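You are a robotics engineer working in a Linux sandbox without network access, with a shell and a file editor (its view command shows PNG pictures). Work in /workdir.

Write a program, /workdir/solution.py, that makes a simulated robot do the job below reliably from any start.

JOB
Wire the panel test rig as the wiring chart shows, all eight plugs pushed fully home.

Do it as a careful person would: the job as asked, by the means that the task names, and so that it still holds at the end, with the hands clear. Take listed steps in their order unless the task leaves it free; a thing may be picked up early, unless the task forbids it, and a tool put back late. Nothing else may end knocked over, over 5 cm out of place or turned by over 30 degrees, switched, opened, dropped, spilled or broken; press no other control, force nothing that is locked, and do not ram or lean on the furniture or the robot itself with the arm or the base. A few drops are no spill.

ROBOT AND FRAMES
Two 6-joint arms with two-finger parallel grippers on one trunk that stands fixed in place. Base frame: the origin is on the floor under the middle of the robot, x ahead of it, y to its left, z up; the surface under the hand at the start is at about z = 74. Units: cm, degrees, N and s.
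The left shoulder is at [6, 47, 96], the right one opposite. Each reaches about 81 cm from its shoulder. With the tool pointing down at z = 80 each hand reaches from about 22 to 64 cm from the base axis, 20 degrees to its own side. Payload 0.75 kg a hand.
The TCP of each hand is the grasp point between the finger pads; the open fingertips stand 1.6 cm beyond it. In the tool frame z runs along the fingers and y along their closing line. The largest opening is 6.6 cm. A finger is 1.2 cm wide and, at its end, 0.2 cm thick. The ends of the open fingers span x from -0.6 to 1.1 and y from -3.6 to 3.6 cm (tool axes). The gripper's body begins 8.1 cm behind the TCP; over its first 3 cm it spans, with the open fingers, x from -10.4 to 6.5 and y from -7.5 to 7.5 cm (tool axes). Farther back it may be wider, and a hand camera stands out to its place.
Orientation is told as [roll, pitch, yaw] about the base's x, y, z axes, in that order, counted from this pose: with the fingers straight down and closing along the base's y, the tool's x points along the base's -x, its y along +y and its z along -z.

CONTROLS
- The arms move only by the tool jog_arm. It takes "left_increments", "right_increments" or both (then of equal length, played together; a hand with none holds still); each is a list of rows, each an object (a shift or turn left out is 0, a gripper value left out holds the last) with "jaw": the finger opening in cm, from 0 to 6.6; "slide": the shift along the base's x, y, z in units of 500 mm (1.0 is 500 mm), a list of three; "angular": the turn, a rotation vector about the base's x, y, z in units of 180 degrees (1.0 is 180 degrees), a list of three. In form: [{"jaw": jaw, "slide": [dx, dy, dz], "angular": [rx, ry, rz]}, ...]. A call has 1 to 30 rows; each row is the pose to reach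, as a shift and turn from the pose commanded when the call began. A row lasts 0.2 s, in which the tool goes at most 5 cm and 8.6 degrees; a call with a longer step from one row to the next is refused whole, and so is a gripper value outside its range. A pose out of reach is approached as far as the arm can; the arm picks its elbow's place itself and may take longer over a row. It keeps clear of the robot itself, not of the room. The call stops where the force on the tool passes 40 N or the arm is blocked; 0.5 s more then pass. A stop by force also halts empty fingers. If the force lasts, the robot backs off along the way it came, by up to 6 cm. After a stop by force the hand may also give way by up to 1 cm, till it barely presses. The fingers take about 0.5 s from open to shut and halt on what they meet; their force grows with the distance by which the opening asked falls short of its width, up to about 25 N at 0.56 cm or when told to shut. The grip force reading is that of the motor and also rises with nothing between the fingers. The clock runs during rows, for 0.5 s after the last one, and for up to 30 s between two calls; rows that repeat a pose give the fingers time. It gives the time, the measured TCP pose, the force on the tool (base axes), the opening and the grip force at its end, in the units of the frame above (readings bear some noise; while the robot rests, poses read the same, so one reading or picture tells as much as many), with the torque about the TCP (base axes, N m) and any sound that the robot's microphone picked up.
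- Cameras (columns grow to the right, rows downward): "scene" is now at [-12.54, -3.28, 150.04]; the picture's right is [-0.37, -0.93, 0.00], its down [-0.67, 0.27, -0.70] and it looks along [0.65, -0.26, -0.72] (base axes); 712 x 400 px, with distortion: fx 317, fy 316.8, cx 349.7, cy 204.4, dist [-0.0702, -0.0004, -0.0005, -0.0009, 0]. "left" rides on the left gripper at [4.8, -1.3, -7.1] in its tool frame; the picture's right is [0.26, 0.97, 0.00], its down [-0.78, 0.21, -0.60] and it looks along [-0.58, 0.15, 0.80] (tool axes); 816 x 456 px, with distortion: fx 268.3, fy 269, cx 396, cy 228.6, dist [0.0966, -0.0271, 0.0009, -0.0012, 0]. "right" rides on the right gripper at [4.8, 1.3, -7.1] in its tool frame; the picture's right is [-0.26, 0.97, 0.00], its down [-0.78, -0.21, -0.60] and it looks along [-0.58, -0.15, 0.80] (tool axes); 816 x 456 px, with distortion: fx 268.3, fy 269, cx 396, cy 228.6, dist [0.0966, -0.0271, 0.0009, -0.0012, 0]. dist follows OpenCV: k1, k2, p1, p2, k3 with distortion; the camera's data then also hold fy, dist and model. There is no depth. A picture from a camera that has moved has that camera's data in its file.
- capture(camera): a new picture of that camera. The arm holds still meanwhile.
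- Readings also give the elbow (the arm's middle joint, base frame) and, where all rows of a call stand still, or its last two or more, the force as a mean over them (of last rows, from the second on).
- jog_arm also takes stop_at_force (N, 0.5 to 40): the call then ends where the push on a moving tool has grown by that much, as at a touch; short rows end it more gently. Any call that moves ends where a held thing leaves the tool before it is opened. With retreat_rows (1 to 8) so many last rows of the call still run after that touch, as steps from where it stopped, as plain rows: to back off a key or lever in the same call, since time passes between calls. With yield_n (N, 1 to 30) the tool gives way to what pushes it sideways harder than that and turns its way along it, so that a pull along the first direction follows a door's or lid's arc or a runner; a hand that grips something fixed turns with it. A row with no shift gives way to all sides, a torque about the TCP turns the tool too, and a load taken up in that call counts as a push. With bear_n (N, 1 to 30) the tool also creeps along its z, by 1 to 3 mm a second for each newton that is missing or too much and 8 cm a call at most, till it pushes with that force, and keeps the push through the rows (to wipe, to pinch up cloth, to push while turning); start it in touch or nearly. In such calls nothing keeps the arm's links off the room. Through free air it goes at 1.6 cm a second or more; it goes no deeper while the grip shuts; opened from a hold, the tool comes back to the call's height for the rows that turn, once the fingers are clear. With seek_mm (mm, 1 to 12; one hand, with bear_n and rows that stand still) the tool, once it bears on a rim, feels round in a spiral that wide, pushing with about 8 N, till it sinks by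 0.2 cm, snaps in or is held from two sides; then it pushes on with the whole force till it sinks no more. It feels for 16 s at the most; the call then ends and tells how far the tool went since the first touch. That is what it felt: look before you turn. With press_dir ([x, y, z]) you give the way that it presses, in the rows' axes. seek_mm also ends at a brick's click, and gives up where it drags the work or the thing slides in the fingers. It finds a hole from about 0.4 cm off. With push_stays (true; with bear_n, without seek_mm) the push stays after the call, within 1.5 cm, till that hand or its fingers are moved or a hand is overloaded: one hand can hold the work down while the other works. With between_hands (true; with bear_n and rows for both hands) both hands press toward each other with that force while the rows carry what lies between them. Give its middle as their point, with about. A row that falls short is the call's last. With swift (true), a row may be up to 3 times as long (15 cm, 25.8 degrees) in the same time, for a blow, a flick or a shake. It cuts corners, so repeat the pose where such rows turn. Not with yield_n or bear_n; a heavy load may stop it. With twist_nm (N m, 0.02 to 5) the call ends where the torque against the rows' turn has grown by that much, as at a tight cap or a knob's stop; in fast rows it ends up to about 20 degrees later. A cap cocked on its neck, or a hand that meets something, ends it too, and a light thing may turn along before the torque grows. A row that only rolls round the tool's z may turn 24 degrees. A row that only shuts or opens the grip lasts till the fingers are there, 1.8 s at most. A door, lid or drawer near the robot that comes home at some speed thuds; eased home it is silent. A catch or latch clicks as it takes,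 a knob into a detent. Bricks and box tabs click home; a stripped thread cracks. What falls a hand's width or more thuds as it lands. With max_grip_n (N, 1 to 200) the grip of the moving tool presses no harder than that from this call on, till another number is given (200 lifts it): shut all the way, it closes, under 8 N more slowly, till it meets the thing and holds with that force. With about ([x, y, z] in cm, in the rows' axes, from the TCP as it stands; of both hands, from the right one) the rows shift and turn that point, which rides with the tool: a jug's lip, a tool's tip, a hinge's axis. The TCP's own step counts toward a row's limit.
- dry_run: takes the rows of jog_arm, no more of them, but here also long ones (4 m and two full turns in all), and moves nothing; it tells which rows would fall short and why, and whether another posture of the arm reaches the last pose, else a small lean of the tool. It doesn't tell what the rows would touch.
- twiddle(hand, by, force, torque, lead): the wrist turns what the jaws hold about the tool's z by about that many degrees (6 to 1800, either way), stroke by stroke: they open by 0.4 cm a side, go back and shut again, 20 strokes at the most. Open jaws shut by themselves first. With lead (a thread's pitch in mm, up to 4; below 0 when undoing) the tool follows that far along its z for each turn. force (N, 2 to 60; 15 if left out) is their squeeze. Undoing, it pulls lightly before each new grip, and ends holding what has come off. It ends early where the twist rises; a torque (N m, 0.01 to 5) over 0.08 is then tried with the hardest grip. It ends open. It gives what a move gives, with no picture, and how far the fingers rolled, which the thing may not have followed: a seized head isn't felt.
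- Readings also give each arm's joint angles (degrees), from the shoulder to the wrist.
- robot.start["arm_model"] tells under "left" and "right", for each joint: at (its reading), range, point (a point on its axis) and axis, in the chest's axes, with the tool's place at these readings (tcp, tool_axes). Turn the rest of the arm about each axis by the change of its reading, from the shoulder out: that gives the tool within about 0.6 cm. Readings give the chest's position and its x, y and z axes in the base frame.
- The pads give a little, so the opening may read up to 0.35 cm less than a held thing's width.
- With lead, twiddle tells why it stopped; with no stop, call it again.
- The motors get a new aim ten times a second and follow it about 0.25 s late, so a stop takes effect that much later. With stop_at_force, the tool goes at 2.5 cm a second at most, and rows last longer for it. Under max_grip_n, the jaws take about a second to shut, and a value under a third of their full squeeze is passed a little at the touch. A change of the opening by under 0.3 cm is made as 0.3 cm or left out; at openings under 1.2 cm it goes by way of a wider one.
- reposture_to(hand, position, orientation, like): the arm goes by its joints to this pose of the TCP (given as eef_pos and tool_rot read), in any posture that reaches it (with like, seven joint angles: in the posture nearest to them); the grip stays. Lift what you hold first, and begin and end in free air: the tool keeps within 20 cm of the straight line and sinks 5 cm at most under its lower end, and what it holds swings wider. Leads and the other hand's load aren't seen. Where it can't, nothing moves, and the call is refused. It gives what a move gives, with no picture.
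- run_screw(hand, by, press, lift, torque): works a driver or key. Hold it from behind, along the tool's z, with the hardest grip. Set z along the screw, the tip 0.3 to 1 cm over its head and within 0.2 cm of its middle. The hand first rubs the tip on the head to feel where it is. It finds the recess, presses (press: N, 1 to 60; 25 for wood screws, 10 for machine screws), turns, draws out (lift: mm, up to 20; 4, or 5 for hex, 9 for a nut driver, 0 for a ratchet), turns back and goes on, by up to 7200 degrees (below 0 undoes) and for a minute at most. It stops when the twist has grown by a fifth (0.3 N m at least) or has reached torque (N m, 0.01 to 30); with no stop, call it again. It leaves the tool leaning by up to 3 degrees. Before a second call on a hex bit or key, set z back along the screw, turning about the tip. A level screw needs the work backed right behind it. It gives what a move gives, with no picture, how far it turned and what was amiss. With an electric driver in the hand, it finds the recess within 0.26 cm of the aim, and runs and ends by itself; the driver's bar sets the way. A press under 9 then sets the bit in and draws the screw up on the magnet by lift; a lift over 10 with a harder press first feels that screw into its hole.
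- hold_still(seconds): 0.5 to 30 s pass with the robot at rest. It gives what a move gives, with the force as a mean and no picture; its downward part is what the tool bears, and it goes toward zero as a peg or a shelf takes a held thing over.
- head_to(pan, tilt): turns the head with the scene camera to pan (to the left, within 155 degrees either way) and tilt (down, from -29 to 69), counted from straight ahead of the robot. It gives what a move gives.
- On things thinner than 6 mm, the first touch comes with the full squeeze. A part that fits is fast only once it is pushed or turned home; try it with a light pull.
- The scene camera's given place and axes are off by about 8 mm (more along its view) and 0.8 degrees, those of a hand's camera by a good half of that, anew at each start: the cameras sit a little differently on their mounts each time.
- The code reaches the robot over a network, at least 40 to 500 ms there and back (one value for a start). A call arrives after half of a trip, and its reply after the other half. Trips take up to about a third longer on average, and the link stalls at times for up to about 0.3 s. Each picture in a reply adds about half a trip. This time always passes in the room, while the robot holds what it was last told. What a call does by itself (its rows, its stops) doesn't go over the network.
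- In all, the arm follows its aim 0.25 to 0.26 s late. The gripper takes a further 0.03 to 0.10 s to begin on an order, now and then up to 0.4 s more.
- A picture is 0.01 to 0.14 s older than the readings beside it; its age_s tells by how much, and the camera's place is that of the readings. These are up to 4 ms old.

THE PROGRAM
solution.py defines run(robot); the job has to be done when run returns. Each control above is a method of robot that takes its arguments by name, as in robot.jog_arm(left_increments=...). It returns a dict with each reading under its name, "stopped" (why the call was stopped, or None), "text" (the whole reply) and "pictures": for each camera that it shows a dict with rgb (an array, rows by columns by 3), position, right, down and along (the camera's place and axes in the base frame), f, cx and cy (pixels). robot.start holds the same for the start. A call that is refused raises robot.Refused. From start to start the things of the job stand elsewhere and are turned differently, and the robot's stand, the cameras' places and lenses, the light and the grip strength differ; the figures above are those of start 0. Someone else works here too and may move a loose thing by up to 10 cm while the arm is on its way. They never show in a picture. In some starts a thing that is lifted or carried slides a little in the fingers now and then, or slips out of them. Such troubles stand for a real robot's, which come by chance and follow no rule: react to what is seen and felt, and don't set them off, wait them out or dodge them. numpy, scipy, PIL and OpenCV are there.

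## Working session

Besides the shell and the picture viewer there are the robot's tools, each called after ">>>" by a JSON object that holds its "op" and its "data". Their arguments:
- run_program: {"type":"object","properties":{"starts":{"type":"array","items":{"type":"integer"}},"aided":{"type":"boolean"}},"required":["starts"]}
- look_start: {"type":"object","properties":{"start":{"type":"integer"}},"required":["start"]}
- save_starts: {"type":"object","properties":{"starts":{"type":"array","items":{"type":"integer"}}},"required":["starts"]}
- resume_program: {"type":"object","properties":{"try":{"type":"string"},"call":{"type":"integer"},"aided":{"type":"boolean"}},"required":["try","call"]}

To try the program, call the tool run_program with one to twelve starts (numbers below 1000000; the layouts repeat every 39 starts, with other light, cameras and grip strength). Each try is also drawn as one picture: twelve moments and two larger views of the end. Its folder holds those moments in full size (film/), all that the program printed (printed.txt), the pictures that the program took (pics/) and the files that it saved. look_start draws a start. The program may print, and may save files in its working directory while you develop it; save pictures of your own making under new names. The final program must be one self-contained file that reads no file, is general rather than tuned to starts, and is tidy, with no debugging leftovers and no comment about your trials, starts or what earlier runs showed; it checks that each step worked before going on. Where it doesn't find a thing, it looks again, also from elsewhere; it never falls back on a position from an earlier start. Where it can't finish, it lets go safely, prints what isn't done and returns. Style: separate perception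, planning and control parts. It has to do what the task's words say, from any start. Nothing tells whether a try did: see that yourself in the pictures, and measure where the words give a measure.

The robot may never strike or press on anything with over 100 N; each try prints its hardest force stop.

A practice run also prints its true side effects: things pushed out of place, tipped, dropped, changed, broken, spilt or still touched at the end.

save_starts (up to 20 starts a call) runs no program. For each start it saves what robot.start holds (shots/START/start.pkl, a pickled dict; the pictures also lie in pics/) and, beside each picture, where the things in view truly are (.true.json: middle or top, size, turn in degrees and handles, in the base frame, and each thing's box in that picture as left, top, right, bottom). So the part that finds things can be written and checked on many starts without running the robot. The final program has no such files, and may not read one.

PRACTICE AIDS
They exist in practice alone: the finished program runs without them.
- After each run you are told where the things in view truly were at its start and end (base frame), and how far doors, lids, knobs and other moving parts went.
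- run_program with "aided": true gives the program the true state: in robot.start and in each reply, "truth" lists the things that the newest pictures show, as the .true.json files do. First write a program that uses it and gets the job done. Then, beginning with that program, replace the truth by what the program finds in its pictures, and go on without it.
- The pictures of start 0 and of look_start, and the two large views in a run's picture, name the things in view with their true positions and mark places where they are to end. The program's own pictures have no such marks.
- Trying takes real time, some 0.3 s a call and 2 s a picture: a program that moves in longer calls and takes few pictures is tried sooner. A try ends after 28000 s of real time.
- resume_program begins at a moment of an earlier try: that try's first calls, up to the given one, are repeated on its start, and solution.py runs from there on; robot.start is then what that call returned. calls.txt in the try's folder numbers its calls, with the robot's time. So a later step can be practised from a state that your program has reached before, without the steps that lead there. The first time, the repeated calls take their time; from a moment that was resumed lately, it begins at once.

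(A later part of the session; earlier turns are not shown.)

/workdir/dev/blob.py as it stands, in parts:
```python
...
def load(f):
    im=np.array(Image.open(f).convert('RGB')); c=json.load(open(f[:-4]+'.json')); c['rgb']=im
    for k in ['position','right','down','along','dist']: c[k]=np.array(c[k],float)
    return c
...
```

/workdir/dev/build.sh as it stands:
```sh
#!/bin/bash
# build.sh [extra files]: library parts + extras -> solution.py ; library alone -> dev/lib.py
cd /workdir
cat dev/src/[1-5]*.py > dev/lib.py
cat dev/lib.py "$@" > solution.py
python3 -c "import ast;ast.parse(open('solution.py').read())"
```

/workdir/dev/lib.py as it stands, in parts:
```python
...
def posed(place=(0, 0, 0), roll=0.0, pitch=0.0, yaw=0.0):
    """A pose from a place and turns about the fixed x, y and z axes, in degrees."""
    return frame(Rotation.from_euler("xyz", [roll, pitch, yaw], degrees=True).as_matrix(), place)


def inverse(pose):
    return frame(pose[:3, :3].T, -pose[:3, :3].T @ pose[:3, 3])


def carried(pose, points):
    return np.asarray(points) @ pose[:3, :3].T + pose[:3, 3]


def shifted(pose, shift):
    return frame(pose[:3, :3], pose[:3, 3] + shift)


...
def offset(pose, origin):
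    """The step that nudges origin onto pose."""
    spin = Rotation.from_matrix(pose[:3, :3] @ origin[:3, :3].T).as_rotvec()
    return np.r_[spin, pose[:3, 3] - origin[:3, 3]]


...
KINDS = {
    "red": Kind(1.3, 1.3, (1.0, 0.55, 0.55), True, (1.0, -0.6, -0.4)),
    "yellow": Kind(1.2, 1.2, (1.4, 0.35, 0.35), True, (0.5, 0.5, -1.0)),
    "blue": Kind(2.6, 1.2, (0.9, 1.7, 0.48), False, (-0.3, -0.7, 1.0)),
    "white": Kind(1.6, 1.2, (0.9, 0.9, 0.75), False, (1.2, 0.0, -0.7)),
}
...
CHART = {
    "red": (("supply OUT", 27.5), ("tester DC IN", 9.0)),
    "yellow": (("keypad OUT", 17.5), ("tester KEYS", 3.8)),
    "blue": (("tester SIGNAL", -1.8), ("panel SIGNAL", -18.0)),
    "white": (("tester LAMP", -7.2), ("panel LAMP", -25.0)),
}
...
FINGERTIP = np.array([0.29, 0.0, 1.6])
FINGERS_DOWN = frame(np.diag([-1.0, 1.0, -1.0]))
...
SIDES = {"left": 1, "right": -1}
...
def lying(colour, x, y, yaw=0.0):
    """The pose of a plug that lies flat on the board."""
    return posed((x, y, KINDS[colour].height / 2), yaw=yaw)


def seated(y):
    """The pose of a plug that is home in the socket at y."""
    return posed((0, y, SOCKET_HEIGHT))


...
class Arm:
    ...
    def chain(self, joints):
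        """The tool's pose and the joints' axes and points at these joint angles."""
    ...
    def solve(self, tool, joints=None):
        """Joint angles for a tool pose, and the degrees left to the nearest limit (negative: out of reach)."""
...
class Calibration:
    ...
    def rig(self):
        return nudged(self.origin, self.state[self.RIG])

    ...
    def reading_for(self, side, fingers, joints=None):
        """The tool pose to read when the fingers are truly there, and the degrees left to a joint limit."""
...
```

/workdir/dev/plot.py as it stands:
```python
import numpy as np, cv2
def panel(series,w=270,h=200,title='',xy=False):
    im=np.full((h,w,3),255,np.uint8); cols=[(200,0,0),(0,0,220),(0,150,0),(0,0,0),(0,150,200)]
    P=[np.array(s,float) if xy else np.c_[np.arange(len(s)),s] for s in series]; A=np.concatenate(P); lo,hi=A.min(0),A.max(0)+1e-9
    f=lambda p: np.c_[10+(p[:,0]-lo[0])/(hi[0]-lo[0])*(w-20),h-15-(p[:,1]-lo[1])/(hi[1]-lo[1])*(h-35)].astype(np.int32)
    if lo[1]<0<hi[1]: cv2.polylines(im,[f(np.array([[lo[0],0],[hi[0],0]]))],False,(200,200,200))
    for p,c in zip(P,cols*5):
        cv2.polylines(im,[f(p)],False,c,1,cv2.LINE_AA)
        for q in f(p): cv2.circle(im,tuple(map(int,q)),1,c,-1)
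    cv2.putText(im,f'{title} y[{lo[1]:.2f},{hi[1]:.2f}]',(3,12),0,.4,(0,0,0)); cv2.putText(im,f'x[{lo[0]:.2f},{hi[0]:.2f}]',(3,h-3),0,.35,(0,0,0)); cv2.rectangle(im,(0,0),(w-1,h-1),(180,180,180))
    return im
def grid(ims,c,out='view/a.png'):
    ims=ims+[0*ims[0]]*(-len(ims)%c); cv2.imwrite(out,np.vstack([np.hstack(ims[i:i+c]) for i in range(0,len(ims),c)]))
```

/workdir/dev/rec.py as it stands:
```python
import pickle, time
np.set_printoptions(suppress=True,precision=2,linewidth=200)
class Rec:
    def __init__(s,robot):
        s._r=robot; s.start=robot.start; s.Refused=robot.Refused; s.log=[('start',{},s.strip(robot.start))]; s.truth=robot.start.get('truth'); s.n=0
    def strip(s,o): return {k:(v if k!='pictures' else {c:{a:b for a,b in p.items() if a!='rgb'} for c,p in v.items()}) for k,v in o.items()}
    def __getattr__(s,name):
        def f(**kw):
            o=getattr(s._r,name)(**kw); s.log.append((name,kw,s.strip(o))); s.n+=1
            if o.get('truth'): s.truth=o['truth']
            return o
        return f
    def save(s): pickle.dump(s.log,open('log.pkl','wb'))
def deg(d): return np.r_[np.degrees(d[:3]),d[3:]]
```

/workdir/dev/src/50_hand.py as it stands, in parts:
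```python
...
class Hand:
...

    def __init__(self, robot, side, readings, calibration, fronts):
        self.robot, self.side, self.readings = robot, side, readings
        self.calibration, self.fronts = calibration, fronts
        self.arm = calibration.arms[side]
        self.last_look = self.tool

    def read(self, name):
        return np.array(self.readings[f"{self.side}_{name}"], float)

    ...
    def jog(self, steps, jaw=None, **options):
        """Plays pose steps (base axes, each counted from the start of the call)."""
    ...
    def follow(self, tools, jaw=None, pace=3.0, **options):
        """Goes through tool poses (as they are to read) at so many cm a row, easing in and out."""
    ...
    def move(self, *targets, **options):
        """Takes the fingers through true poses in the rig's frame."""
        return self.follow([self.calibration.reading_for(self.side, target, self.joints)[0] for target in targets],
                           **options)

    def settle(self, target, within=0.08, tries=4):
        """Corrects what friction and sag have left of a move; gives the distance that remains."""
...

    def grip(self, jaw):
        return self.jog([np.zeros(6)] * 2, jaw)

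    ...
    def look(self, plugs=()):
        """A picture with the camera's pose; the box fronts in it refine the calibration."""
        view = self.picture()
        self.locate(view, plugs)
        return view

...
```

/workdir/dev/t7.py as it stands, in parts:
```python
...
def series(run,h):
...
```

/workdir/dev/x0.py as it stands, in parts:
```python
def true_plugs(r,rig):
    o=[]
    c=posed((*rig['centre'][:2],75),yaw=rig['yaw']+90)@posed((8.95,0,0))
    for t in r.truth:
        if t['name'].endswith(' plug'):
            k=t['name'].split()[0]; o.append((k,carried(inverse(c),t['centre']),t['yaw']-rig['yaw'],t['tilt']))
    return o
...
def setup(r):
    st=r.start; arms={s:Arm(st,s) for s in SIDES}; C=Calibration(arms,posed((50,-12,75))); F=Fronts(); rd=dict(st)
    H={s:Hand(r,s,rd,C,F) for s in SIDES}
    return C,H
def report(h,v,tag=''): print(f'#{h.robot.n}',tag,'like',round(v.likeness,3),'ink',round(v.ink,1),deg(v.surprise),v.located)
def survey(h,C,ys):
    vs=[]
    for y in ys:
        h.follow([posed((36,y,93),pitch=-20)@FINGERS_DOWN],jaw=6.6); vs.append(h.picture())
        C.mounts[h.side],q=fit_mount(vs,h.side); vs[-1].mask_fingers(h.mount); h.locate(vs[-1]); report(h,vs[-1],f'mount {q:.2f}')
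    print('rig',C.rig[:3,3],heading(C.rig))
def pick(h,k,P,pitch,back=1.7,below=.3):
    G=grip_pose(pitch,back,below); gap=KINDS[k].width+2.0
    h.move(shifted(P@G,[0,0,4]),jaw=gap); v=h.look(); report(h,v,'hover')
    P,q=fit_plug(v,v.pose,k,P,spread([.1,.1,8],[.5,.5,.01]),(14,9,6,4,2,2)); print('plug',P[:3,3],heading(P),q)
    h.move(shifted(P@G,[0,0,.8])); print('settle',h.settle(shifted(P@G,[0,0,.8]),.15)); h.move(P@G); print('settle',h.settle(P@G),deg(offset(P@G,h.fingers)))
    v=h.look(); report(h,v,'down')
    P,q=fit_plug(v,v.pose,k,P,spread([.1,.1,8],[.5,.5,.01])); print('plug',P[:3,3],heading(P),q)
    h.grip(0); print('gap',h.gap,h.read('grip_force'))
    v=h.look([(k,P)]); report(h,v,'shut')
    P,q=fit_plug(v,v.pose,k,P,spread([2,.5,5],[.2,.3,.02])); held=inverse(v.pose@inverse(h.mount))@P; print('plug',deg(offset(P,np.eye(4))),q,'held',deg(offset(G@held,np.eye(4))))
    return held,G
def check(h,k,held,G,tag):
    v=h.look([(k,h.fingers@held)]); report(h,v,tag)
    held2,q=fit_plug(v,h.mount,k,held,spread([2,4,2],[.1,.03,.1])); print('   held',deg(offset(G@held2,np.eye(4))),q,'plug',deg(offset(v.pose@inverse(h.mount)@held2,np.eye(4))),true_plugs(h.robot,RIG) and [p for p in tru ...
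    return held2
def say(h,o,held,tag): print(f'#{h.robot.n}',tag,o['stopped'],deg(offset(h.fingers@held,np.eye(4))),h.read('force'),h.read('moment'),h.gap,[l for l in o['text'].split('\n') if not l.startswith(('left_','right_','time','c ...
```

```bash
cd /workdir; cat > dev/t9.py <<'E'
import sys,glob,pickle,time,json; sys.path.insert(0,'dev')
from lib import *
np.set_printoptions(suppress=True,precision=1,linewidth=220,sign=' ',floatmode='fixed')
def grip_pose(pitch,back=1.7,below=0.3):
    R=posed(pitch=pitch)@FINGERS_DOWN
    return shifted(R,np.array([-back,0,-below])-carried(R,FINGERTIP))
def spare(T,side):
    w=carried(T,[0,0,-20]); r=np.hypot(w[0]-6,w[1]-47*SIDES[side]); q=np.radians(68)
    return 30.6*np.sin(q)+np.sqrt(30**2-(96+30.6*np.cos(q)-w[2])**2)-r
L=[]
for s in range(39):
    t=[t for f in glob.glob(f'shots/{s}/pics/*.true.json') for t in json.load(open(f))['things'] if 'rig' in t['name']][0]
    L.append((t['centre'][0],t['centre'][1],t['yaw']+90,s))
pickle.dump(L,open('dev/layouts.pkl','wb'))
for x,y,yaw,s in sorted(L):
    G=posed((x,y,75),yaw=yaw)@posed((8.95,0,0)); o=f'{s:2d} {x:5.1f} {y:5.1f} {yaw:2.0f} '
    def need(P,rolls):
        for pitch,roll in [(20,0),(30,0),(20,15),(30,15),(40,0),(20,30),(30,30),(40,15),(40,30),(50,0)]:
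            if roll>rolls: continue
            a=''.join(h[0].upper() for h in SIDES if spare(G@P@posed(roll=-roll*SIDES[h])@grip_pose(-pitch),h)>0)
            if a: return f'{a:>2}{pitch}/{roll:<2} '
        return '   ---  '
    for k,e in CHART.items():
        for _,sy in e: o+=need(seated(sy),30*KINDS[k].round)
    o+='|'
    for k,py in [('blue',31.5),('blue',22.5),('red',13.5),('red',4.5),('white',-4.5),('yellow',-22.5)]: o+=need(lying(k,-6.46,py),0)
    # shared zone: furthest x at which both reach, pitch 20/30/40
    for p in (20,30,40):
        xs=[px for px in np.arange(-25,-2,.5) if min(spare(posed((x+8.95+px,0,75.6))@grip_pose(-p),h) for h in SIDES)>1.5]; o+=f' {max(xs) if xs else None}'
    print(o)
E
python3 dev/t9.py
```

```text
11  32.8 -12.5  0  L20/0   R20/0   L20/0   R20/0   R20/0   R20/0   R20/0   R20/0  | L20/0   L20/0  LR20/0   R20/0   R20/0   R20/0   -2.5 -2.5 -2.5
22  32.8 -12.5  0  L20/0   R20/0   L20/0   R20/0   R20/0   R20/0   R20/0   R20/0  | L20/0   L20/0  LR20/0   R20/0   R20/0   R20/0   -2.5 -2.5 -2.5
 7  33.7 -16.1 -1  L20/0   R20/0  LR20/0   R20/0   R20/0   R20/0   R20/0   R20/0  | L20/0   L20/0  LR20/0   R20/0   R20/0   R20/0   -2.5 -2.5 -2.5
27  33.8 -16.2  1  L20/0   R20/0  LR20/0   R20/0   R20/0   R20/0   R20/0   R20/0  | L20/0   L20/0  LR20/0   R20/0   R20/0   R20/0   -2.5 -2.5 -2.5
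24  33.8 -16.1  0  L20/0   R20/0  LR20/0   R20/0   R20/0   R20/0   R20/0   R20/0  | L20/0   L20/0  LR20/0   R20/0   R20/0   R20/0   -2.5 -2.5 -2.5
34  36.7 -11.0 -1  L20/0   R20/0   L20/0   R20/0   R20/0   R20/0   R20/0   R20/0  | L20/0   L20/0  LR20/0   R20/0   R20/0   R20/0   -3.5 -2.5 -2.5
21  36.7  -2.8  0  L20/0   L20/0   L20/0   L20/0   R20/0   R20/0   R20/0   R20/0  | L20/0   L20/0   L20/0  LR20/0   R20/0   R20/0   -3.5 -2.5 -2.5
20  36.9 -11.0  2  L20/0   R20/0   L20/0   R20/0   R20/0   R20/0   R20/0   R20/0  | L20/0   L20/0  LR20/0   R20/0   R20/0   R20/0   -4.0 -2.5 -2.5
 4  36.9  -6.8 -2  L20/0   L20/0   L20/0   R20/0   R20/0   R20/0   R20/0   R20/0  | L20/0   L20/0   L20/0  LR20/0   R20/0   R20/0   -4.0 -2.5 -2.5
 9  37.5 -21.3 -3  L20/0   R20/0   R20/0   R20/0   R20/0   R20/0   R20/0   R20/0  | L20/0  LR20/0   R20/0   R20/0   R20/0   R20/0   -4.5 -2.5 -2.5
25  37.8 -17.5  0  L20/0   R20/0  LR20/0   R20/0   R20/0   R20/0   R20/0   R20/0  | L20/0   L20/0   R20/0   R20/0   R20/0   R20/0   -4.5 -2.5 -2.5
18  37.8 -12.5  0  L20/0   R20/0   L20/0   R20/0   R20/0   R20/0   R20/0   R20/0  | L20/0   L20/0  LR20/0   R20/0   R20/0   R20/0   -4.5 -2.5 -2.5
26  37.8 -12.5  0  L20/0   R20/0   L20/0   R20/0   R20/0   R20/0   R20/0   R20/0  | L20/0   L20/0  LR20/0   R20/0   R20/0   R20/0   -4.5 -2.5 -2.5
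35  37.8 -12.5  0  L20/0   R20/0   L20/0   R20/0   R20/0   R20/0   R20/0   R20/0  | L20/0   L20/0  LR20/0   R20/0   R20/0   R20/0   -4.5 -2.5 -2.5
12  37.8 -11.0 -1  L20/0   R20/0   L20/0   R20/0   R20/0   R20/0   R20/0   R20/0  | L20/0   L20/0  LR20/0   R20/0   R20/0   R20/0   -4.5 -2.5 -2.5
 2  37.8  -2.5  0  L20/0   L20/0   L20/0   L20/0   R20/0   R20/0   R20/0   R20/0  | L20/0   L20/0   L20/0  LR20/0   R20/0   R20/0   -4.5 -2.5 -2.5
16  38.2 -12.7 -1  L20/0   R20/0   L20/0   R20/0   R20/0   R20/0   R20/0   R20/0  | L20/0   L20/0  LR20/0   R20/0   R20/0   R20/0   -5.0 -3.0 -2.5
32  38.4 -11.1 -1  L20/0   R20/0   L20/0   R20/0   R20/0   R20/0   R20/0   R20/0  | L20/0   L20/0   L20/0   R20/0   R20/0   R20/0   -5.5 -3.5 -2.5
10  38.5 -16.2 -2  L20/0   R20/0   L20/0   R20/0   R20/0   R20/0   R20/0   R20/0  | L20/0   L20/0   R20/0   R20/0   R20/0   R20/0   -5.5 -3.5 -2.5
 5  39.4 -11.1  0  L20/0   R20/0   L20/0   R20/0   R20/0   R20/0   R20/0   R20/0  | L20/0   L20/0   L20/0   R20/0   R20/0   R20/0   -6.5 -4.5 -3.5
17  41.7 -12.6  1  L20/0   R20/0   L20/0   R20/0   R20/0   R20/0   R20/0   R20/0  | L20/0   L20/0  LR20/0   R20/0   R20/0   R20/0   -8.5 -6.5 -6.0
33  42.0 -22.7  0  L20/0   R20/0   R20/0   R20/0   R20/0   R20/0   R20/0   R20/0  | L20/0  LR20/0   R20/0   R20/0   R20/0   R20/0   -9.0 -7.0 -6.0
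28  42.1  -7.2 -1  L20/0   L30/0   L20/0   R20/0   R20/0   R20/0   R20/0   R20/0  | L20/0   L20/0   L20/0   R20/0   R20/0   R20/0   -9.0 -7.0 -6.5
29  42.5  -1.4  0  L20/0   L20/0   L20/0   L30/0   R30/0   R20/0   R20/0   R20/0  | L20/0   L20/0   L20/0   L20/0   R20/0   R20/0   -9.5 -7.5 -6.5
 1  42.7  -7.0 -2  L20/0   L30/0   L20/0   R30/0   R20/0   R20/0   R20/0   R20/0  | L20/0   L20/0   L20/0   R20/0   R20/0   R20/0   -9.5 -7.5 -7.0
37  42.8  -7.5  0  L20/0   L20/15  L20/0   R20/0   R20/0   R20/0   R20/0   R20/0  | L20/0   L20/0   L20/0   R20/0   R20/0   R20/0   -9.5 -7.5 -7.0
14  42.8  -2.5  0  L20/0   L20/0   L20/0   L20/15  R20/0   R20/0   R20/0   R20/0  | L20/0   L20/0   L20/0   L20/0   R20/0   R20/0   -9.5 -7.5 -7.0
31  46.7 -16.6 -1  L20/0   R20/0   L30/15  R20/0   R20/0   R20/0   R20/0   R20/0  | L20/0   L20/0   R20/0   R20/0   R20/0   R20/0   -13.5 -11.5 -11.0
30  46.9 -16.8 -2  L20/0   R30/0  LR20/30  R20/0   R20/0   R20/0   R20/0   R20/0  | L20/0   L20/0   R30/0   R20/0   R20/0   R20/0   -14.0 -12.0 -11.0
 6  47.0 -22.0 -1  L30/0   R20/0   R20/15  R20/0   R20/0   R20/0   R20/0   R20/0  | L20/0     ---   R20/0   R20/0   R20/0   R20/0   -14.0 -12.0 -11.0
15  47.3 -22.2  1  L30/0   R20/0   R20/15  R20/0   R20/0   R20/0   R20/0   R20/0  | L20/0     ---   R20/0   R20/0   R20/0   R20/0   -14.0 -12.0 -11.5
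 8  47.4 -22.0  1  L30/0   R20/0   R20/15  R20/0   R20/0   R20/0   R20/0   R20/0  | L20/0     ---   R20/0   R20/0   R20/0   R20/0   -14.5 -12.5 -11.5
 3  47.8 -22.5  0  L20/15  R20/0   R20/15  R20/0   R20/0   R20/0   R20/0   R20/0  | L20/0     ---   R20/0   R20/0   R20/0   R20/0   -14.5 -12.5 -12.0
38  47.8 -22.5  0  L20/15  R20/0   R20/15  R20/0   R20/0   R20/0   R20/0   R20/0  | L20/0     ---   R20/0   R20/0   R20/0   R20/0   -14.5 -12.5 -12.0
13  47.8 -17.5  0  L20/0   R20/0  LR20/30  R20/0   R20/0   R20/0   R20/0   R20/0  | L20/0   L20/0   R20/0   R20/0   R20/0   R20/0   -14.5 -12.5 -12.0
36  47.9 -22.5 -2  L30/15  R20/0   R20/15  R20/0   R20/0   R20/0   R20/0   R20/0  | L20/0     ---   R20/0   R20/0   R20/0   R20/0   -15.0 -13.0 -12.0
 0  49.1 -21.3  0  L20/15  R20/0   R30/15  R20/0   R20/0   R20/0   R20/0   R20/0  | L20/0     ---   R20/0   R20/0   R20/0   R20/0   -16.0 -14.0 -13.5
23  49.1 -21.0  2  L30/0   R20/0   R30/15  R20/0   R20/0   R20/0   R20/0   R20/0  | L20/0     ---   R20/0   R20/0   R20/0   R20/0   -16.0 -14.0 -13.5
19  49.9 -21.0  0  L20/15  R20/0   R30/15  R20/0   R20/0   R20/0   R20/0   R20/0  | L20/0     ---   R20/0   R20/0   R20/0   R20/0   -17.0 -15.0 -14.0
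```

```bash
cd /workdir; cat > dev/t10.py <<'E'
from t7 import *
qc,qa,tau,n=series('../runs/009_start37','right')
for i in range(24,38): print(i,qc[i]-qa[i],tau[i])
s=slice(26,34)
print([np.polyfit((qc-qa)[s,j],tau[s,j],1)[0].round(2) for j in range(6)])
import itertools
for j in range(6):
    r=[]
    for run,h in itertools.product(['37','3','11'],SIDES):
        qc,qa,tau,n=series('../runs/010_start'+run,h); e=(qc-qa)[:,j]
        for k in (0,41):
            up=np.r_[k+7:k+9,k+31:k+35]; dn=np.r_[k+17:k+23]; r.append([(e[up].mean()-e[dn].mean())/2,(tau[up,j].mean()-tau[dn,j].mean())/2,(e[up].mean()+e[dn].mean())/2])
    print(j+1); print(np.array(r).T)
E
cd dev; python3 t10.py
```

```text
24 [-0.13  0.80 -2.32 -0.77  1.10  0.83] [ 0.01 -1.73 -2.08 -0.29 -0.82 -0.07]
25 [-0.38  1.25 -2.70 -1.11  0.79  0.67] [-0.60 -1.59 -4.04 -0.63 -2.16 -0.02]
26 [-0.65  1.40 -2.87 -1.35  0.38  0.78] [-0.56 -1.46 -5.20 -0.76 -3.02 -0.09]
27 [-1.00  1.29 -2.96 -1.56  0.15  0.66] [-1.78 -1.17 -5.23 -1.04 -3.06 -0.10]
28 [-1.30  1.36 -3.25 -1.66  0.03  0.50] [-1.68 -1.12 -6.16 -1.18 -3.75 -0.17]
29 [-1.64  1.24 -3.31 -1.77 -0.14  0.30] [-2.56 -1.13 -6.50 -1.39 -3.96 -0.11]
30 [-2.07  0.98 -3.17 -1.90 -0.51  0.16] [-3.39 -1.58 -7.43 -1.71 -4.47 -0.13]
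31 [-1.69  0.03 -1.89 -1.93 -0.07  0.89] [-3.51  0.12 -0.22 -0.97 -0.07 -0.02]
32 [ 0.22  0.03 -1.87 -0.98  0.69  0.96] [ 0.37 -1.75 -0.98 -0.12 -0.19 -0.05]
33 [ 0.69 -0.26 -1.02 -0.40  0.97  0.37] [-0.53 -0.60  1.55  0.02  1.34 -0.05]
34 [ 0.66 -0.24 -1.01 -0.35  0.71  0.32] [ 0.08  0.03 -1.10 -0.10 -0.75  0.00]
35 [ 0.25  1.50 -2.77  0.16  1.49  0.38] [ 1.14 -0.68 -2.54 -0.09 -1.88  0.03]
36 [ 0.05  1.60 -2.97  0.25  1.27  0.53] [ 0.87 -0.73 -2.45 -0.05 -1.81  0.07]
37 [-0.16  1.73 -3.07  0.22  1.47  0.30] [ 0.33 -0.40 -2.09 -0.15 -1.56  0.03]
[np.float64(1.3), np.float64(-0.39), np.float64(3.91), np.float64(1.02), np.float64(3.48), np.float64(0.09)]
1
[[ 0.24  0.28  0.32  0.25  0.21  0.23  0.17  0.13  0.35  0.33  0.27  0.30]
 [ 0.13  0.13  0.29  0.21  0.26  0.06  0.10  0.15  0.20  0.15  0.23  0.12]
 [-0.06 -0.11  0.25  0.34  0.17  0.30  0.06  0.28  0.06  0.18  0.15  0.35]]
2
[[ 0.78  0.51  0.90  0.53  0.95  0.56  0.83  0.53  0.74  0.63  0.90  0.65]
 [ 1.11  0.84  1.17  0.92  1.35  0.92  1.40  1.01  1.24  0.99  1.47  1.07]
 [-0.39  0.30  0.30  1.35  0.33  1.08 -0.18  0.76 -0.12  0.66  0.18  1.17]]
3
[[ 0.13  0.31 -0.02  0.40  0.13  0.31  0.32  0.31  0.32  0.39  0.32  0.32]
 [ 0.41  0.67  0.74  0.86  0.94  0.84  0.90  0.92  0.60  1.01  1.02  0.90]
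 [-0.63 -0.48 -0.61 -0.49 -1.19 -0.76 -1.06 -0.93 -0.86 -0.56 -0.79 -0.52]]
4
[[ 0.15  0.16  0.18  0.17  0.26  0.21  0.08  0.17  0.06  0.09  0.14  0.24]
 [ 0.18  0.17  0.27  0.20  0.24  0.13  0.19  0.17  0.18  0.19  0.25  0.17]
 [ 0.24  0.21 -0.74 -1.54 -0.77 -1.40 -0.32 -0.86 -0.26 -0.81 -0.56 -1.40]]
5
[[ 0.13  0.06  0.32  0.00  0.16  0.13  0.08  0.17  0.13  0.05  0.11  0.10]
 [-0.10  0.12  0.09  0.19  0.17  0.19  0.16  0.19 -0.02  0.24  0.21  0.17]
 [ 0.28 -0.14  0.19 -0.42  0.54 -0.12  0.50  0.09  0.38 -0.01  0.35 -0.29]]
6
[[ 0.15  0.09  0.11 -0.01  0.01 -0.08  0.02 -0.06  0.21  0.17  0.22 -0.01]
 [ 0.07  0.05  0.08  0.05  0.06  0.02  0.04  0.03  0.04  0.04  0.07  0.05]
 [-0.05 -0.15  0.98  1.89  0.69  1.66  0.30  1.13  0.18  0.90  0.71  1.65]]
```

```bash
cd /workdir; python3 - <<'E'
p='dev/src/50_hand.py'; s=open(p).read()
s=s.replace('''    def grip(self, jaw):''','''    def slopes(self):
        """How the tool turns and shifts (base axes) for each radian of each joint."""
        pose, axes, points = self.arm.chain(self.joints)
        return np.c_[axes, np.cross(axes, pose[:3, 3] - points)].T

    def run_up(self, target, direction, **options):
        """Backs off and comes to a pose along a direction, so that friction holds each joint the same way."""
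        tool, _ = self.calibration.reading_for(self.side, target, self.joints)
        joints, _ = self.arm.solve(tool, self.joints)
        back, _ = self.arm.solve(shifted(tool, -2.0 * self.calibration.rig[:3, :3] @ direction), joints)
        sweep = np.sign(joints - back) * np.maximum(np.abs(joints - back), self.PLAY)
        return self.follow([self.arm.chain(joints - sweep)[0], tool], pace=1.0, **options)

    def give(self, force):
        """The shift of the command that makes the soft joints push with this force (rig axes)."""
        slopes = self.slopes()
        return slopes @ (slopes[3:].T @ (self.calibration.rig[:3, :3] @ force) / 100 / self.STIFFNESS)

    def grip(self, jaw):''')
s=s.replace('''    def __init__(self, robot, side, readings''','''    PLAY = np.radians([0.9, 2.4, 1.5, 0.8, 0.8, 0.8])
    STIFFNESS = np.array([80, 90, 150, 60, 130, 20.0])  # N m a radian

    def __init__(self, robot, side, readings''')
open(p,'w').write(s)
p='dev/x0.py'; s=open(p).read()
s=s.replace("if not l.startswith(('left_','right_','time','chest','head'))]","if not l.startswith(('left_','right_','time','chest','head')) and 'joints allow' not in l]")
s=s.replace("""    h.move(shifted(P@G,[0,0,.8])); print('settle',h.settle(shifted(P@G,[0,0,.8]),.15)); h.move(P@G); print('settle',h.settle(P@G),deg(offset(P@G,h.fingers)))""",
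"""    for z in (1.6,.6,0): h.move(shifted(P@G,[0,0,z]),pace=1); print('  down',deg(offset(shifted(P@G,[0,0,z]),h.fingers)))""")
s=s.replace("h.move(shifted(P@G,[0,0,4]),jaw=gap)","h.move(shifted(P@G,[0,0,8]),shifted(P@G,[0,0,4]),jaw=gap)")
s=s.replace("true_plugs(h.robot,RIG) and [p for p in true_plugs(h.robot,RIG) if p[0]==k])","[p[1:] for p in true_plugs(h.robot,RIG) if p[0]==k and p[1][2]>1])")
open(p,'w').write(s)
E
cat > dev/x3.py <<'E'
X=np.array([1.,0,0])
def insert(h,k,sy,held,G,mode,err=(0,0,0)):
    tip=KINDS[k].tip[0]; at=lambda d: shifted(seated(sy),np.array([-tip-d,0,0])+err)@inverse(held)
    h.move(shifted(h.fingers,[0,0,4]),shifted(at(4.5),[0,0,1]),at(2)); say(h,h.readings,held,'near')
    say(h,h.run_up(at(1.2),X),held,'run_up'); held=check(h,k,held,G,'before')
    say(h,h.run_up(at(.8),X),held,'run_up')
    say(h,h.move(at(.3),pace=.3),held,'creep')
    if mode=='seek':
        t=h.readings['time']
        o=h.jog([np.zeros(6)]*3,bear_n=20,seek_mm=4,press_dir=list(h.calibration.rig[:3,0])); say(h,o,held,f"seek {o['time']-t:.1f}")
    else:
        say(h,h.move(at(-.3),pace=.3),held,'enter')
        for i in range(6):
            d=h.give(X*4)+np.r_[0,0,0,h.calibration.rig[:3,0]*(.25 if i<3 else 0)]
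            o=h.jog([d/2,d,d]); say(h,o,held,'push')
    check(h,k,held,G,'pushed')
    say(h,h.grip(KINDS[k].width+1.5),held,'open')
    h.move(shifted(h.fingers,[-1,0,3]),shifted(h.fingers,[-3,0,7])); v=h.look(); report(h,v); print([p for p in true_plugs(h.robot,RIG) if p[0]==k])
def run(robot):
    global RIG
    r=Rec(robot)
    try:
        RIG=[t for t in r.truth if 'rig' in t['name']][0]
        C,H=setup(r); h=H['right']
        H['left'].follow([posed((34,30,102))@FINGERS_DOWN])
        survey(h,C,[-10,-20,-30])
        for k,y,sy,mode in [('white',-4.5,-7.2,'push'),('white',-13.5,-25,'seek')]:
            held,G=pick(h,k,lying(k,-6.46,y),-20); insert(h,k,sy,held,G,mode)
        h.follow([posed((34,-30,102))@FINGERS_DOWN]); h=H['left']
        survey(h,C,[10,20])
        for k,y,sy,mode in [('red',4.5,9,'push'),('red',13.5,27.5,'seek')]:
            held,G=pick(h,k,lying(k,-6.46,y),-20); insert(h,k,sy,held,G,mode)
    finally: r.save()
E
dev/build.sh dev/rec.py dev/x0.py dev/x3.py
```

```text
(no output)
```

>>> {"op": "run_program", "data": {"starts": [2], "aided": true}}

```text
start 2: the program ran to its end; ended at 154 s after 96 calls; force stops 2, the hardest at 40 N; side effects: none; picture: runs/011_start2/film.png
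truly, at the start (base frame, cm): blue signal lead middle [28.7, 24.5, 75.3]; blue plug middle [38.8, 29.0, 75.6], turned -90.0 degrees; blue plug middle [38.8, 20.0, 75.6], turned -90.0 degrees; red power lead middle [28.7, 6.5, 75.3]; red plug middle [38.9, 11.0, 75.6], turned -90.0 degrees; red plug middle [38.9, 2.0, 75.6], turned -90.0 degrees; white lamp lead middle [28.7, -11.5, 75.3]; white plug middle [38.8, -7.0, 75.6], turned -90.0 degrees; white plug middle [38.8, -16.0, 75.6], turned -90.0 degrees; yellow keypad lead middle [28.7, -29.5, 75.3]; yellow plug middle [39.1, -25.0, 75.6], turned -90.0 degrees; yellow plug middle [39.1, -34.0, 75.6], turned -90.0 degrees; panel test rig middle [37.8, -2.5, 78.3], turned -90.0 degrees; wiring chart middle [67.6, 2.0, 87.3], turned -86.0 degrees
truly, at the end (base frame, cm): blue signal lead middle [29.2, 24.6, 75.3]; blue plug middle [39.4, 29.0, 75.6], turned -90.0 degrees; blue plug middle [39.4, 20.0, 75.6], turned -90.0 degrees; red power lead middle [36.5, 15.7, 76.6]; red plug middle [46.1, 25.0, 78.2], turned -90.0 degrees; red plug middle [45.9, 6.5, 78.2], turned -90.0 degrees; white lamp lead middle [36.2, -18.6, 76.5]; white plug middle [45.8, -9.7, 78.2], turned -90.0 degrees; white plug middle [45.6, -27.5, 78.2], turned -90.0 degrees; yellow keypad lead middle [28.9, -29.3, 75.3]; yellow plug middle [39.3, -25.0, 75.6], turned -91.0 degrees; yellow plug middle [39.3, -34.0, 75.6], turned -90.0 degrees; panel test rig middle [38.3, -2.4, 78.3], turned -90.0 degrees; wiring chart middle [67.6, 2.0, 87.3], turned -86.0 degrees
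8  -4.6] [ 0.19 -0.24 -0.41] 2.77 ['stops so far: 1, the hardest at 40 N']
#78  like 0.126 ink 5.4 [-0.    0.31 -0.26 -0.17 -0.   -0.11] False
[('red', array([-0.85,  9.  ,  3.2 ]), 1.0, 90)]
#80 hover like 0.984 ink 2.1 [-0.12  0.5   0.15 -0.48 -0.01  0.08] True
plug [-6.4  13.51  0.65] -10.786526845321779 1.0
  down [ 0.16 -0.29 -0.21  0.33  0.24 -0.14]
  down [ 0.13  0.01  0.85  0.16 -0.04  0.17]
  down [-0.57 -0.21 -0.17  0.09 -0.24  0.02]
#84 down like 0.976 ink 2.4 [-0.01 -0.06 -0.23 -0.06 -0.05 -0.06] True
plug [-6.43 13.52  0.65] -11.032792523320044 0.8357142857142857
gap 1.19 32.8
#86 shut like 0.994 ink 0.2 [-0.    0.   -0.02 -0.01 -0.01 -0.  ] False
plug [  0.32  -0.12 -11.33  -6.39  13.52   0.66] 1.0 held [ 0.18 -0.24 -0.49  0.12 -0.01  0.09]
#87 near None [ 0.33  0.17  0.63 -3.36 27.68  3.09] [-4.8  1.5  0.9] [0.04 0.   0.05] 1.19 ['stops so far: 2, the hardest at 40 N']
#88 run_up None [-0.38 -0.15 -0.11 -2.17 27.48  3.15] [-4.   2.2  1. ] [-0.05 -0.04  0.03] 1.19 ['stops so far: 2, the hardest at 40 N']
#89 before like 0.989 ink 1.9 [ 0.19 -0.21  0.13  0.04  0.09 -0.12] True
   held [ 0.17 -0.03 -0.38  0.11 -0.01  0.08] 1.0 plug [-0.2  -0.15  0.13 -2.12 27.61  3.06] [(array([-2.85, 27.6 ,  3.1 ]), 0.0, 90)]
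#90 run_up None [-0.02  0.05 -0.02 -1.73 27.42  3.11] [-3.8  2.   1.3] [-0.06 -0.04  0.02] 1.19 ['stops so far: 2, the hardest at 40 N']
#91 creep None [ 0.09  0.19 -0.18 -1.32 27.42  3.32] [-4.7  2.4  1.5] [-0.08 -0.03  0.  ] 1.19 ['stops so far: 2, the hardest at 40 N']
#92 seek 5.0 stopped in row 3 (left hand): it sank and bears again, or is held from two sides; the commanded pose is now the measured one [ 1.34  2.2  -0.68  0.17 27.43  3.14] [ 0.1 -0.7  4.1] [ 0.06 -0.04  0.03] 1.19 ['the left tool went since the first touch: [0.89, -0.01, -0.02]', 'heard: snap', 'stops so far: 2, the hardest at 40 N', 'stopped in row 3 (left hand): it sank and bears again, or is held from two sides; the commanded pose is now the measured one']
#93 pushed like 0.98 ink 1.5 [ 0.07  0.01 -0.04 -0.08  0.03 -0.  ] True
   held [ 0.35 -0.9   0.09  0.08  0.01  0.12] 0.8108108108108109 plug [ 1.59  1.33 -0.26  0.06 27.49  3.17] [(array([-0.65, 27.5 ,  3.2 ]), 0.0, 88)]
#94 open None [ 1.3   2.11 -0.85  0.15 27.42  3.14] [0.7 0.  0.7] [ 0.04  0.03 -0.01] 2.77 ['stops so far: 2, the hardest at 40 N']
#96  like 0.93 ink 4.4 [-0.04  0.16  0.2  -0.09  0.03  0.1 ] True
[('red', array([-0.65, 27.5 ,  3.2 ]), 0.0, 89), ('red', array([-0.85,  9.  ,  3.2 ]), 0.0, 90)]
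```

```bash
cd /workdir; cat $(ls -d runs/* | tail -1)/printed.txt | cut -c1-330
```

```text
#3 mount 0.96 like 0.984 ink 14.2 [-3.   -0.16  2.53  3.43 -9.99 -0.25] True
#5 mount 0.97 like 0.983 ink 16.5 [ 0.04 -0.01  0.02 -0.22 -0.03  0.01] True
#7 mount 0.98 like 0.984 ink 10.3 [ 0.02 -0.12 -0.05  0.    0.04 -0.01] True
rig [46.62 -3.17 74.86] -0.7244038654827618
#9 hover like 0.993 ink 2.8 [-0.14  0.   -0.16  0.22  0.02 -0.06] True
plug [-6.47 -4.48  0.6 ] -0.369273784509334 0.9097222222222222
  down [ 0.21 -0.08  0.03  0.06 -0.05  0.21]
  down [ 0.03  0.04 -0.14 -0.01 -0.15 -0.38]
  down [-0.33  0.38 -0.3  -0.07 -0.25 -0.11]
#13 down like 0.993 ink 4.6 [ 0.02  0.21  0.04  0.03 -0.06  0.07] True
plug [-6.45 -4.48  0.61] -0.09595389718012184 0.7361111111111112
gap 1.48 32.8
#15 shut like 0.994 ink 2.1 [-0.02  0.03  0.08 -0.02 -0.02  0.03] True
plug [ 0.13 -0.01 -1.57 -6.43 -4.36  0.61] 0.5185185185185185 held [-0.29  0.16 -1.75 -0.02 -0.09 -0.08]
#16 near None [-0.31  0.54 -0.56 -3.62 -7.31  2.86] [-3.9 -4.5  1.9] [-0.03  0.03 -0.13] 1.48 []
#17 run_up None [ 0.03 -0.29  0.39 -1.94 -7.09  3.15] [-4.  -3.3  1.1] [ 0.05 -0.05 -0.03] 1.48 []
#18 before like 0.989 ink 4.8 [ 0.01 -0.26  0.02 -0.01  0.02 -0.06] True
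   held [-0.05 -1.08 -1.46 -0.04 -0.08 -0.04] 0.5060240963855421 plug [ 0.3  -1.79  0.69 -1.94 -7.06  3.18] [(array([-3.35, -7.  ,  3.2 ]), 3.0, 91)]
#19 run_up None [ 0.1   0.32 -0.44 -1.62 -7.31  3.35] [-4.5 -5.2  1.4] [ 0.08 -0.1  -0.05] 1.48 []
#20 creep None [ 0.09  0.14  0.06 -1.26 -7.09  3.11] [-4.8 -5.5  1.5] [ 0.05 -0.01 -0.06] 1.48 []
#21 enter None [-0.1   0.17  0.09 -0.9  -7.29  3.15] [-9.1 -7.   3.3] [ 0.05 -0.1  -0.07] 1.48 []
#22 push None [-0.38  0.3   0.39 -0.61 -7.35  3.18] [-10.4  -6.1   2.6] [-0.09  0.14 -0.03] 1.48 []
#23 push None [-0.38  0.4   0.08 -0.35 -7.3   3.14] [-18.5 -10.2   4.3] [ 0.06  0.06 -0.12] 1.48 []
#24 push None [-0.29  0.21 -0.08  0.06 -7.33  3.15] [-21.2  -9.4   2.5] [-0.06  0.09 -0.22] 1.48 ['heard: snap']
#25 push None [-0.19  0.4  -0.15  0.09 -7.33  3.15] [-28.2 -11.7   2.3] [ 0.05  0.11 -0.06] 1.48 []
#26 push None [-0.28  0.51 -0.39  0.1  -7.33  3.15] [-31.6 -12.    0.7] [ 0.07  0.07 -0.09] 1.48 []
#27 push stopped in row 3 (right hand): the force on the tool passed its limit at 40 N (the readings are from after the stop); the commanded pose is now the measured one [-0.93  0.92 -0.63  0.13 -7.23  3.12] [1.1 2.7 3.3] [-0.06 -0.01  0.02] 1.48 ['stops so far: 1, the hardest at 40 N', 'stopped in row 3 (right hand): the force 
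#28 pushed like 0.983 ink 5.9 [ 0.04 -0.01  0.02 -0.04 -0.01  0.03] True
   held [ 0.08 -3.7  -1.32 -0.1  -0.05  0.04] 0.875 plug [-0.74 -1.71 -0.45  0.04 -7.21  3.23] [(array([-1.35, -7.2 ,  3.2 ]), 0.0, 90)]
#29 open None [-0.53  0.72 -0.38  0.17 -7.13  3.11] [ 2.1  2.  -0.7] [0.03 0.06 0.02] 3.1 ['stops so far: 1, the hardest at 40 N']
#31  like 0.917 ink 15.4 [ 0.05  0.   -0.04 -0.06 -0.02  0.01] True
[('white', array([-1.35, -7.2 ,  3.2 ]), 0.0, 90), ('white', array([ -7.85, -13.6 ,   0.6 ]), 4.0, 90)]
#33 hover like 0.994 ink 1.4 [ 0.05  0.   -0.03 -0.01  0.01  0.03] True
plug [ -6.48 -13.45   0.6 ] 3.493135241559019 0.9147286821705426
  down [-0.51  0.12  0.39  0.09 -0.04  0.12]
  down [ 0.61 -0.27  0.2   0.21  0.31  0.19]
  down [ 0.33 -0.38 -0.11  0.05 -0.01  0.09]
#37 down like 0.991 ink 1.9 [-0.03  0.06 -0.03  0.04 -0.02 -0.02] True
plug [ -6.49 -13.43   0.6 ] 4.054636413528521 0.7222222222222222
gap 1.48 32.9
#39 shut like 0.987 ink 0.3 [-0.05  0.02 -0.06  0.02 -0.   -0.03] False
plug [ -0.08   0.     1.97  -6.29 -13.46   0.61] 0.573170731707317 held [ 0.1   0.21 -1.78 -0.02 -0.09  0.04]
#40 near None [  0.37   0.74  -0.13  -3.26 -24.96   3.27] [-3.3 -2.3  2.4] [-0.08  0.06 -0.02] 1.48 ['stops so far: 1, the hardest at 40 N']
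#41 run_up None [  0.12  -0.48   0.1   -2.08 -24.91   3.18] [-4.2 -1.8  1.3] [ 0.07 -0.06  0.  ] 1.48 ['stops so far: 1, the hardest at 40 N']
#42 before like 0.991 ink 1.9 [ 0.03 -0.03  0.04  0.06  0.01 -0.01] True
   held [-0.2   0.45 -1.61 -0.04 -0.08  0.04] 0.4177215189873418 plug [ -0.16  -0.28   0.31  -2.04 -24.89   3.18] [(array([ -3.45, -24.9 ,   3.2 ]), 2.0, 91)]
#43 run_up None [  0.15   0.06  -0.08  -1.66 -25.04   3.18] [-3.8 -1.8  1.3] [ 0.08 -0.06 -0.03] 1.48 ['stops so far: 1, the hardest at 40 N']
#44 creep None [  0.16   0.19  -0.08  -1.22 -25.03   3.12] [-3.7 -2.1  0.4] [ 0.08 -0.04 -0.01] 1.48 ['stops so far: 1, the hardest at 40 N']
#45 seek 4.3 stopped in row 3 (right hand): it sank and bears again, or is held from two sides; the commanded pose is now the measured one [ -1.25   3.21   0.04   0.05 -25.08   3.06] [-1.2 -0.2  4.4] [ 0.03 -0.1  -0.02] 1.48 ['the right tool went since the first touch: [0.96, 0.04, 0.07]', 'heard: snap', 'stops so far: 1, the ha
#46 pushed like 0.983 ink 1.8 [-0.03  0.05  0.14  0.02  0.   -0.02] True
   held [-0.29 -4.92 -1.11 -0.08 -0.05  0.23] 0.8488372093023255 plug [ -1.28  -2.11   0.73   0.03 -25.03   3.24] [(array([ -1.35, -25.  ,   3.2 ]), 1.0, 90)]
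#47 open None [ -1.13   2.62   0.21   0.25 -25.     3.11] [1.7 1.7 0.9] [-0.05  0.1   0.03] 3.1 ['stops so far: 1, the hardest at 40 N']
#49  like 0.691 ink 7.1 [ 0.03  0.01  0.02 -0.01 -0.   -0.01] False
[('white', array([-1.35, -7.2 ,  3.2 ]), 0.0, 90), ('white', array([ -1.35, -25.  ,   3.2 ]), 1.0, 90)]
#52 mount 0.98 like 0.855 ink 9.3 [-0.88 -0.52 -0.09 -1.33 -0.38  0.19] False
#54 mount 0.98 like 0.885 ink 12.2 [-0.85 -0.52 -0.11 -1.33 -0.34  0.23] True
rig [46.6  -2.85 75.14] -0.4011619851605248
#56 hover like 0.992 ink 3.4 [ 0.02  0.18  0.12  0.25  0.05 -0.09] True
plug [-6.49  4.51  0.65] 0.09291087031502895 1.0
  down [-0.02  0.12 -0.19  0.09 -0.14  0.08]
  down [-0.11  0.02 -0.22 -0.05  0.15  0.07]
  down [ 0.54  0.13  0.21 -0.03  0.33 -0.36]
#60 down like 0.991 ink 3.8 [-0.07  0.09 -0.07 -0.    0.01  0.  ] True
plug [-6.48  4.51  0.65] 0.4521042622354314 0.9090909090909091
gap 1.19 33.1
#62 shut like 0.991 ink 1.7 [ 0.04  0.04 -0.05  0.02  0.02  0.03] True
plug [ 0.26 -0.23 -1.   -6.39  4.13  0.66] 1.0 held [ 0.91 -0.21 -0.65  0.05 -0.02 -0.28]
#63 near None [ 0.43  0.07  0.09 -3.57  9.1   3.22] [-4.3  5.5  1.7] [ 0.06 -0.01  0.07] 1.19 ['stops so far: 1, the hardest at 40 N']
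#64 run_up None [-0.22  0.21 -0.45 -2.2   8.84  3.  ] [-4.6  5.7  0.8] [-0.06 -0.02  0.04] 1.19 ['stops so far: 1, the hardest at 40 N']
#65 before like 0.993 ink 1.2 [-0.02  0.04  0.08 -0.02 -0.03  0.03] True
   held [ 0.85 -1.66 -0.71  0.03 -0.02 -0.22] 1.0 plug [-0.29 -1.21 -0.41 -2.25  8.81  3.08] [(array([-3.65,  8.8 ,  3.  ]), 0.0, 91)]
#66 run_up None [ 0.25 -0.11  0.05 -1.8   9.07  3.21] [-5.   6.6  1.3] [-0.07 -0.05  0.03] 1.19 ['stops so far: 1, the hardest at 40 N']
#67 creep None [ 0.25 -0.12  0.05 -1.36  8.9   3.13] [-4.9  6.2  0.5] [-0.03 -0.07  0.05] 1.19 ['stops so far: 1, the hardest at 40 N']
#68 enter None [-0.23  0.35 -0.01 -0.87  8.96  3.17] [-6.5  6.1  2.8] [ 0.06 -0.07  0.06] 1.19 ['stops so far: 1, the hardest at 40 N']
#69 push None [ 0.06  0.55 -0.03 -0.67  8.9   3.2 ] [-9.3  3.9  1.9] [0.09 0.19 0.12] 1.19 ['stops so far: 1, the hardest at 40 N']
#70 push None [-0.14  0.55  0.21 -0.49  8.9   3.2 ] [-16.9   9.3   0.9] [-0.09  0.08  0.01] 1.19 ['stops so far: 1, the hardest at 40 N']
#71 push None [ 0.05  1.05  0.16 -0.36  8.84  3.19] [-22.9  10.2   0.2] [-0.03  0.09  0.1 ] 1.19 ['stops so far: 1, the hardest at 40 N']
#72 push None [-0.33  0.73  0.35  0.04  8.84  3.2 ] [-24.3   8.9  -1.8] [-0.04  0.14 -0.08] 1.19 ['heard: snap', 'stops so far: 1, the hardest at 40 N']
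#73 push None [-0.14  0.84  0.3   0.06  8.81  3.2 ] [-30.4  12.9  -0.3] [-0.14  0.2  -0.14] 1.19 ['stops so far: 1, the hardest at 40 N']
#74 push None [0.05 0.85 0.56 0.35 8.77 3.23] [-32.6  12.7  -2.8] [-0.05  0.35 -0.04] 1.19 ['stops so far: 1, the hardest at 40 N']
#75 pushed like 0.665 ink 3.5 [-0.12  0.09 -0.33 -0.15  0.2  -0.07] False
   held [ 0.99 -2.04 -0.44 -0.01 -0.01 -0.22] 0.9880952380952381 plug [0.2  0.47 0.83 0.31 8.78 3.23] [(array([-1.05,  8.9 ,  3.2 ]), 1.0, 89)]
#76 open None [-0.57 -0.5   0.05  1.65  8.95  3.73] [-22.7   3.8  -4.6] [ 0.19 -0.24 -0.41] 2.77 ['stops so far: 1, the hardest at 40 N']
#78  like 0.126 ink 5.4 [-0.    0.31 -0.26 -0.17 -0.   -0.11] False
[('red', array([-0.85,  9.  ,  3.2 ]), 1.0, 90)]
#80 hover like 0.984 ink 2.1 [-0.12  0.5   0.15 -0.48 -0.01  0.08] True
plug [-6.4  13.51  0.65] -10.786526845321779 1.0
  down [ 0.16 -0.29 -0.21  0.33  0.24 -0.14]
  down [ 0.13  0.01  0.85  0.16 -0.04  0.17]
  down [-0.57 -0.21 -0.17  0.09 -0.24  0.02]
#84 down like 0.976 ink 2.4 [-0.01 -0.06 -0.23 -0.06 -0.05 -0.06] True
plug [-6.43 13.52  0.65] -11.032792523320044 0.8357142857142857
gap 1.19 32.8
#86 shut like 0.994 ink 0.2 [-0.    0.   -0.02 -0.01 -0.01 -0.  ] False
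plug [  0.32  -0.12 -11.33  -6.39  13.52   0.66] 1.0 held [ 0.18 -0.24 -0.49  0.12 -0.01  0.09]
#87 near None [ 0.33  0.17  0.63 -3.36 27.68  3.09] [-4.8  1.5  0.9] [0.04 0.   0.05] 1.19 ['stops so far: 2, the hardest at 40 N']
#88 run_up None [-0.38 -0.15 -0.11 -2.17 27.48  3.15] [-4.   2.2  1. ] [-0.05 -0.04  0.03] 1.19 ['stops so far: 2, the hardest at 40 N']
#89 before like 0.989 ink 1.9 [ 0.19 -0.21  0.13  0.04  0.09 -0.12] True
   held [ 0.17 -0.03 -0.38  0.11 -0.01  0.08] 1.0 plug [-0.2  -0.15  0.13 -2.12 27.61  3.06] [(array([-2.85, 27.6 ,  3.1 ]), 0.0, 90)]
#90 run_up None [-0.02  0.05 -0.02 -1.73 27.42  3.11] [-3.8  2.   1.3] [-0.06 -0.04  0.02] 1.19 ['stops so far: 2, the hardest at 40 N']
#91 creep None [ 0.09  0.19 -0.18 -1.32 27.42  3.32] [-4.7  2.4  1.5] [-0.08 -0.03  0.  ] 1.19 ['stops so far: 2, the hardest at 40 N']
#92 seek 5.0 stopped in row 3 (left hand): it sank and bears again, or is held from two sides; the commanded pose is now the measured one [ 1.34  2.2  -0.68  0.17 27.43  3.14] [ 0.1 -0.7  4.1] [ 0.06 -0.04  0.03] 1.19 ['the left tool went since the first touch: [0.89, -0.01, -0.02]', 'heard: snap', 'stops so far: 2, the hardest 
#93 pushed like 0.98 ink 1.5 [ 0.07  0.01 -0.04 -0.08  0.03 -0.  ] True
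   held [ 0.35 -0.9   0.09  0.08  0.01  0.12] 0.8108108108108109 plug [ 1.59  1.33 -0.26  0.06 27.49  3.17] [(array([-0.65, 27.5 ,  3.2 ]), 0.0, 88)]
#94 open None [ 1.3   2.11 -0.85  0.15 27.42  3.14] [0.7 0.  0.7] [ 0.04  0.03 -0.01] 2.77 ['stops so far: 2, the hardest at 40 N']
#96  like 0.93 ink 4.4 [-0.04  0.16  0.2  -0.09  0.03  0.1 ] True
[('red', array([-0.65, 27.5 ,  3.2 ]), 0.0, 89), ('red', array([-0.85,  9.  ,  3.2 ]), 0.0, 90)]
```

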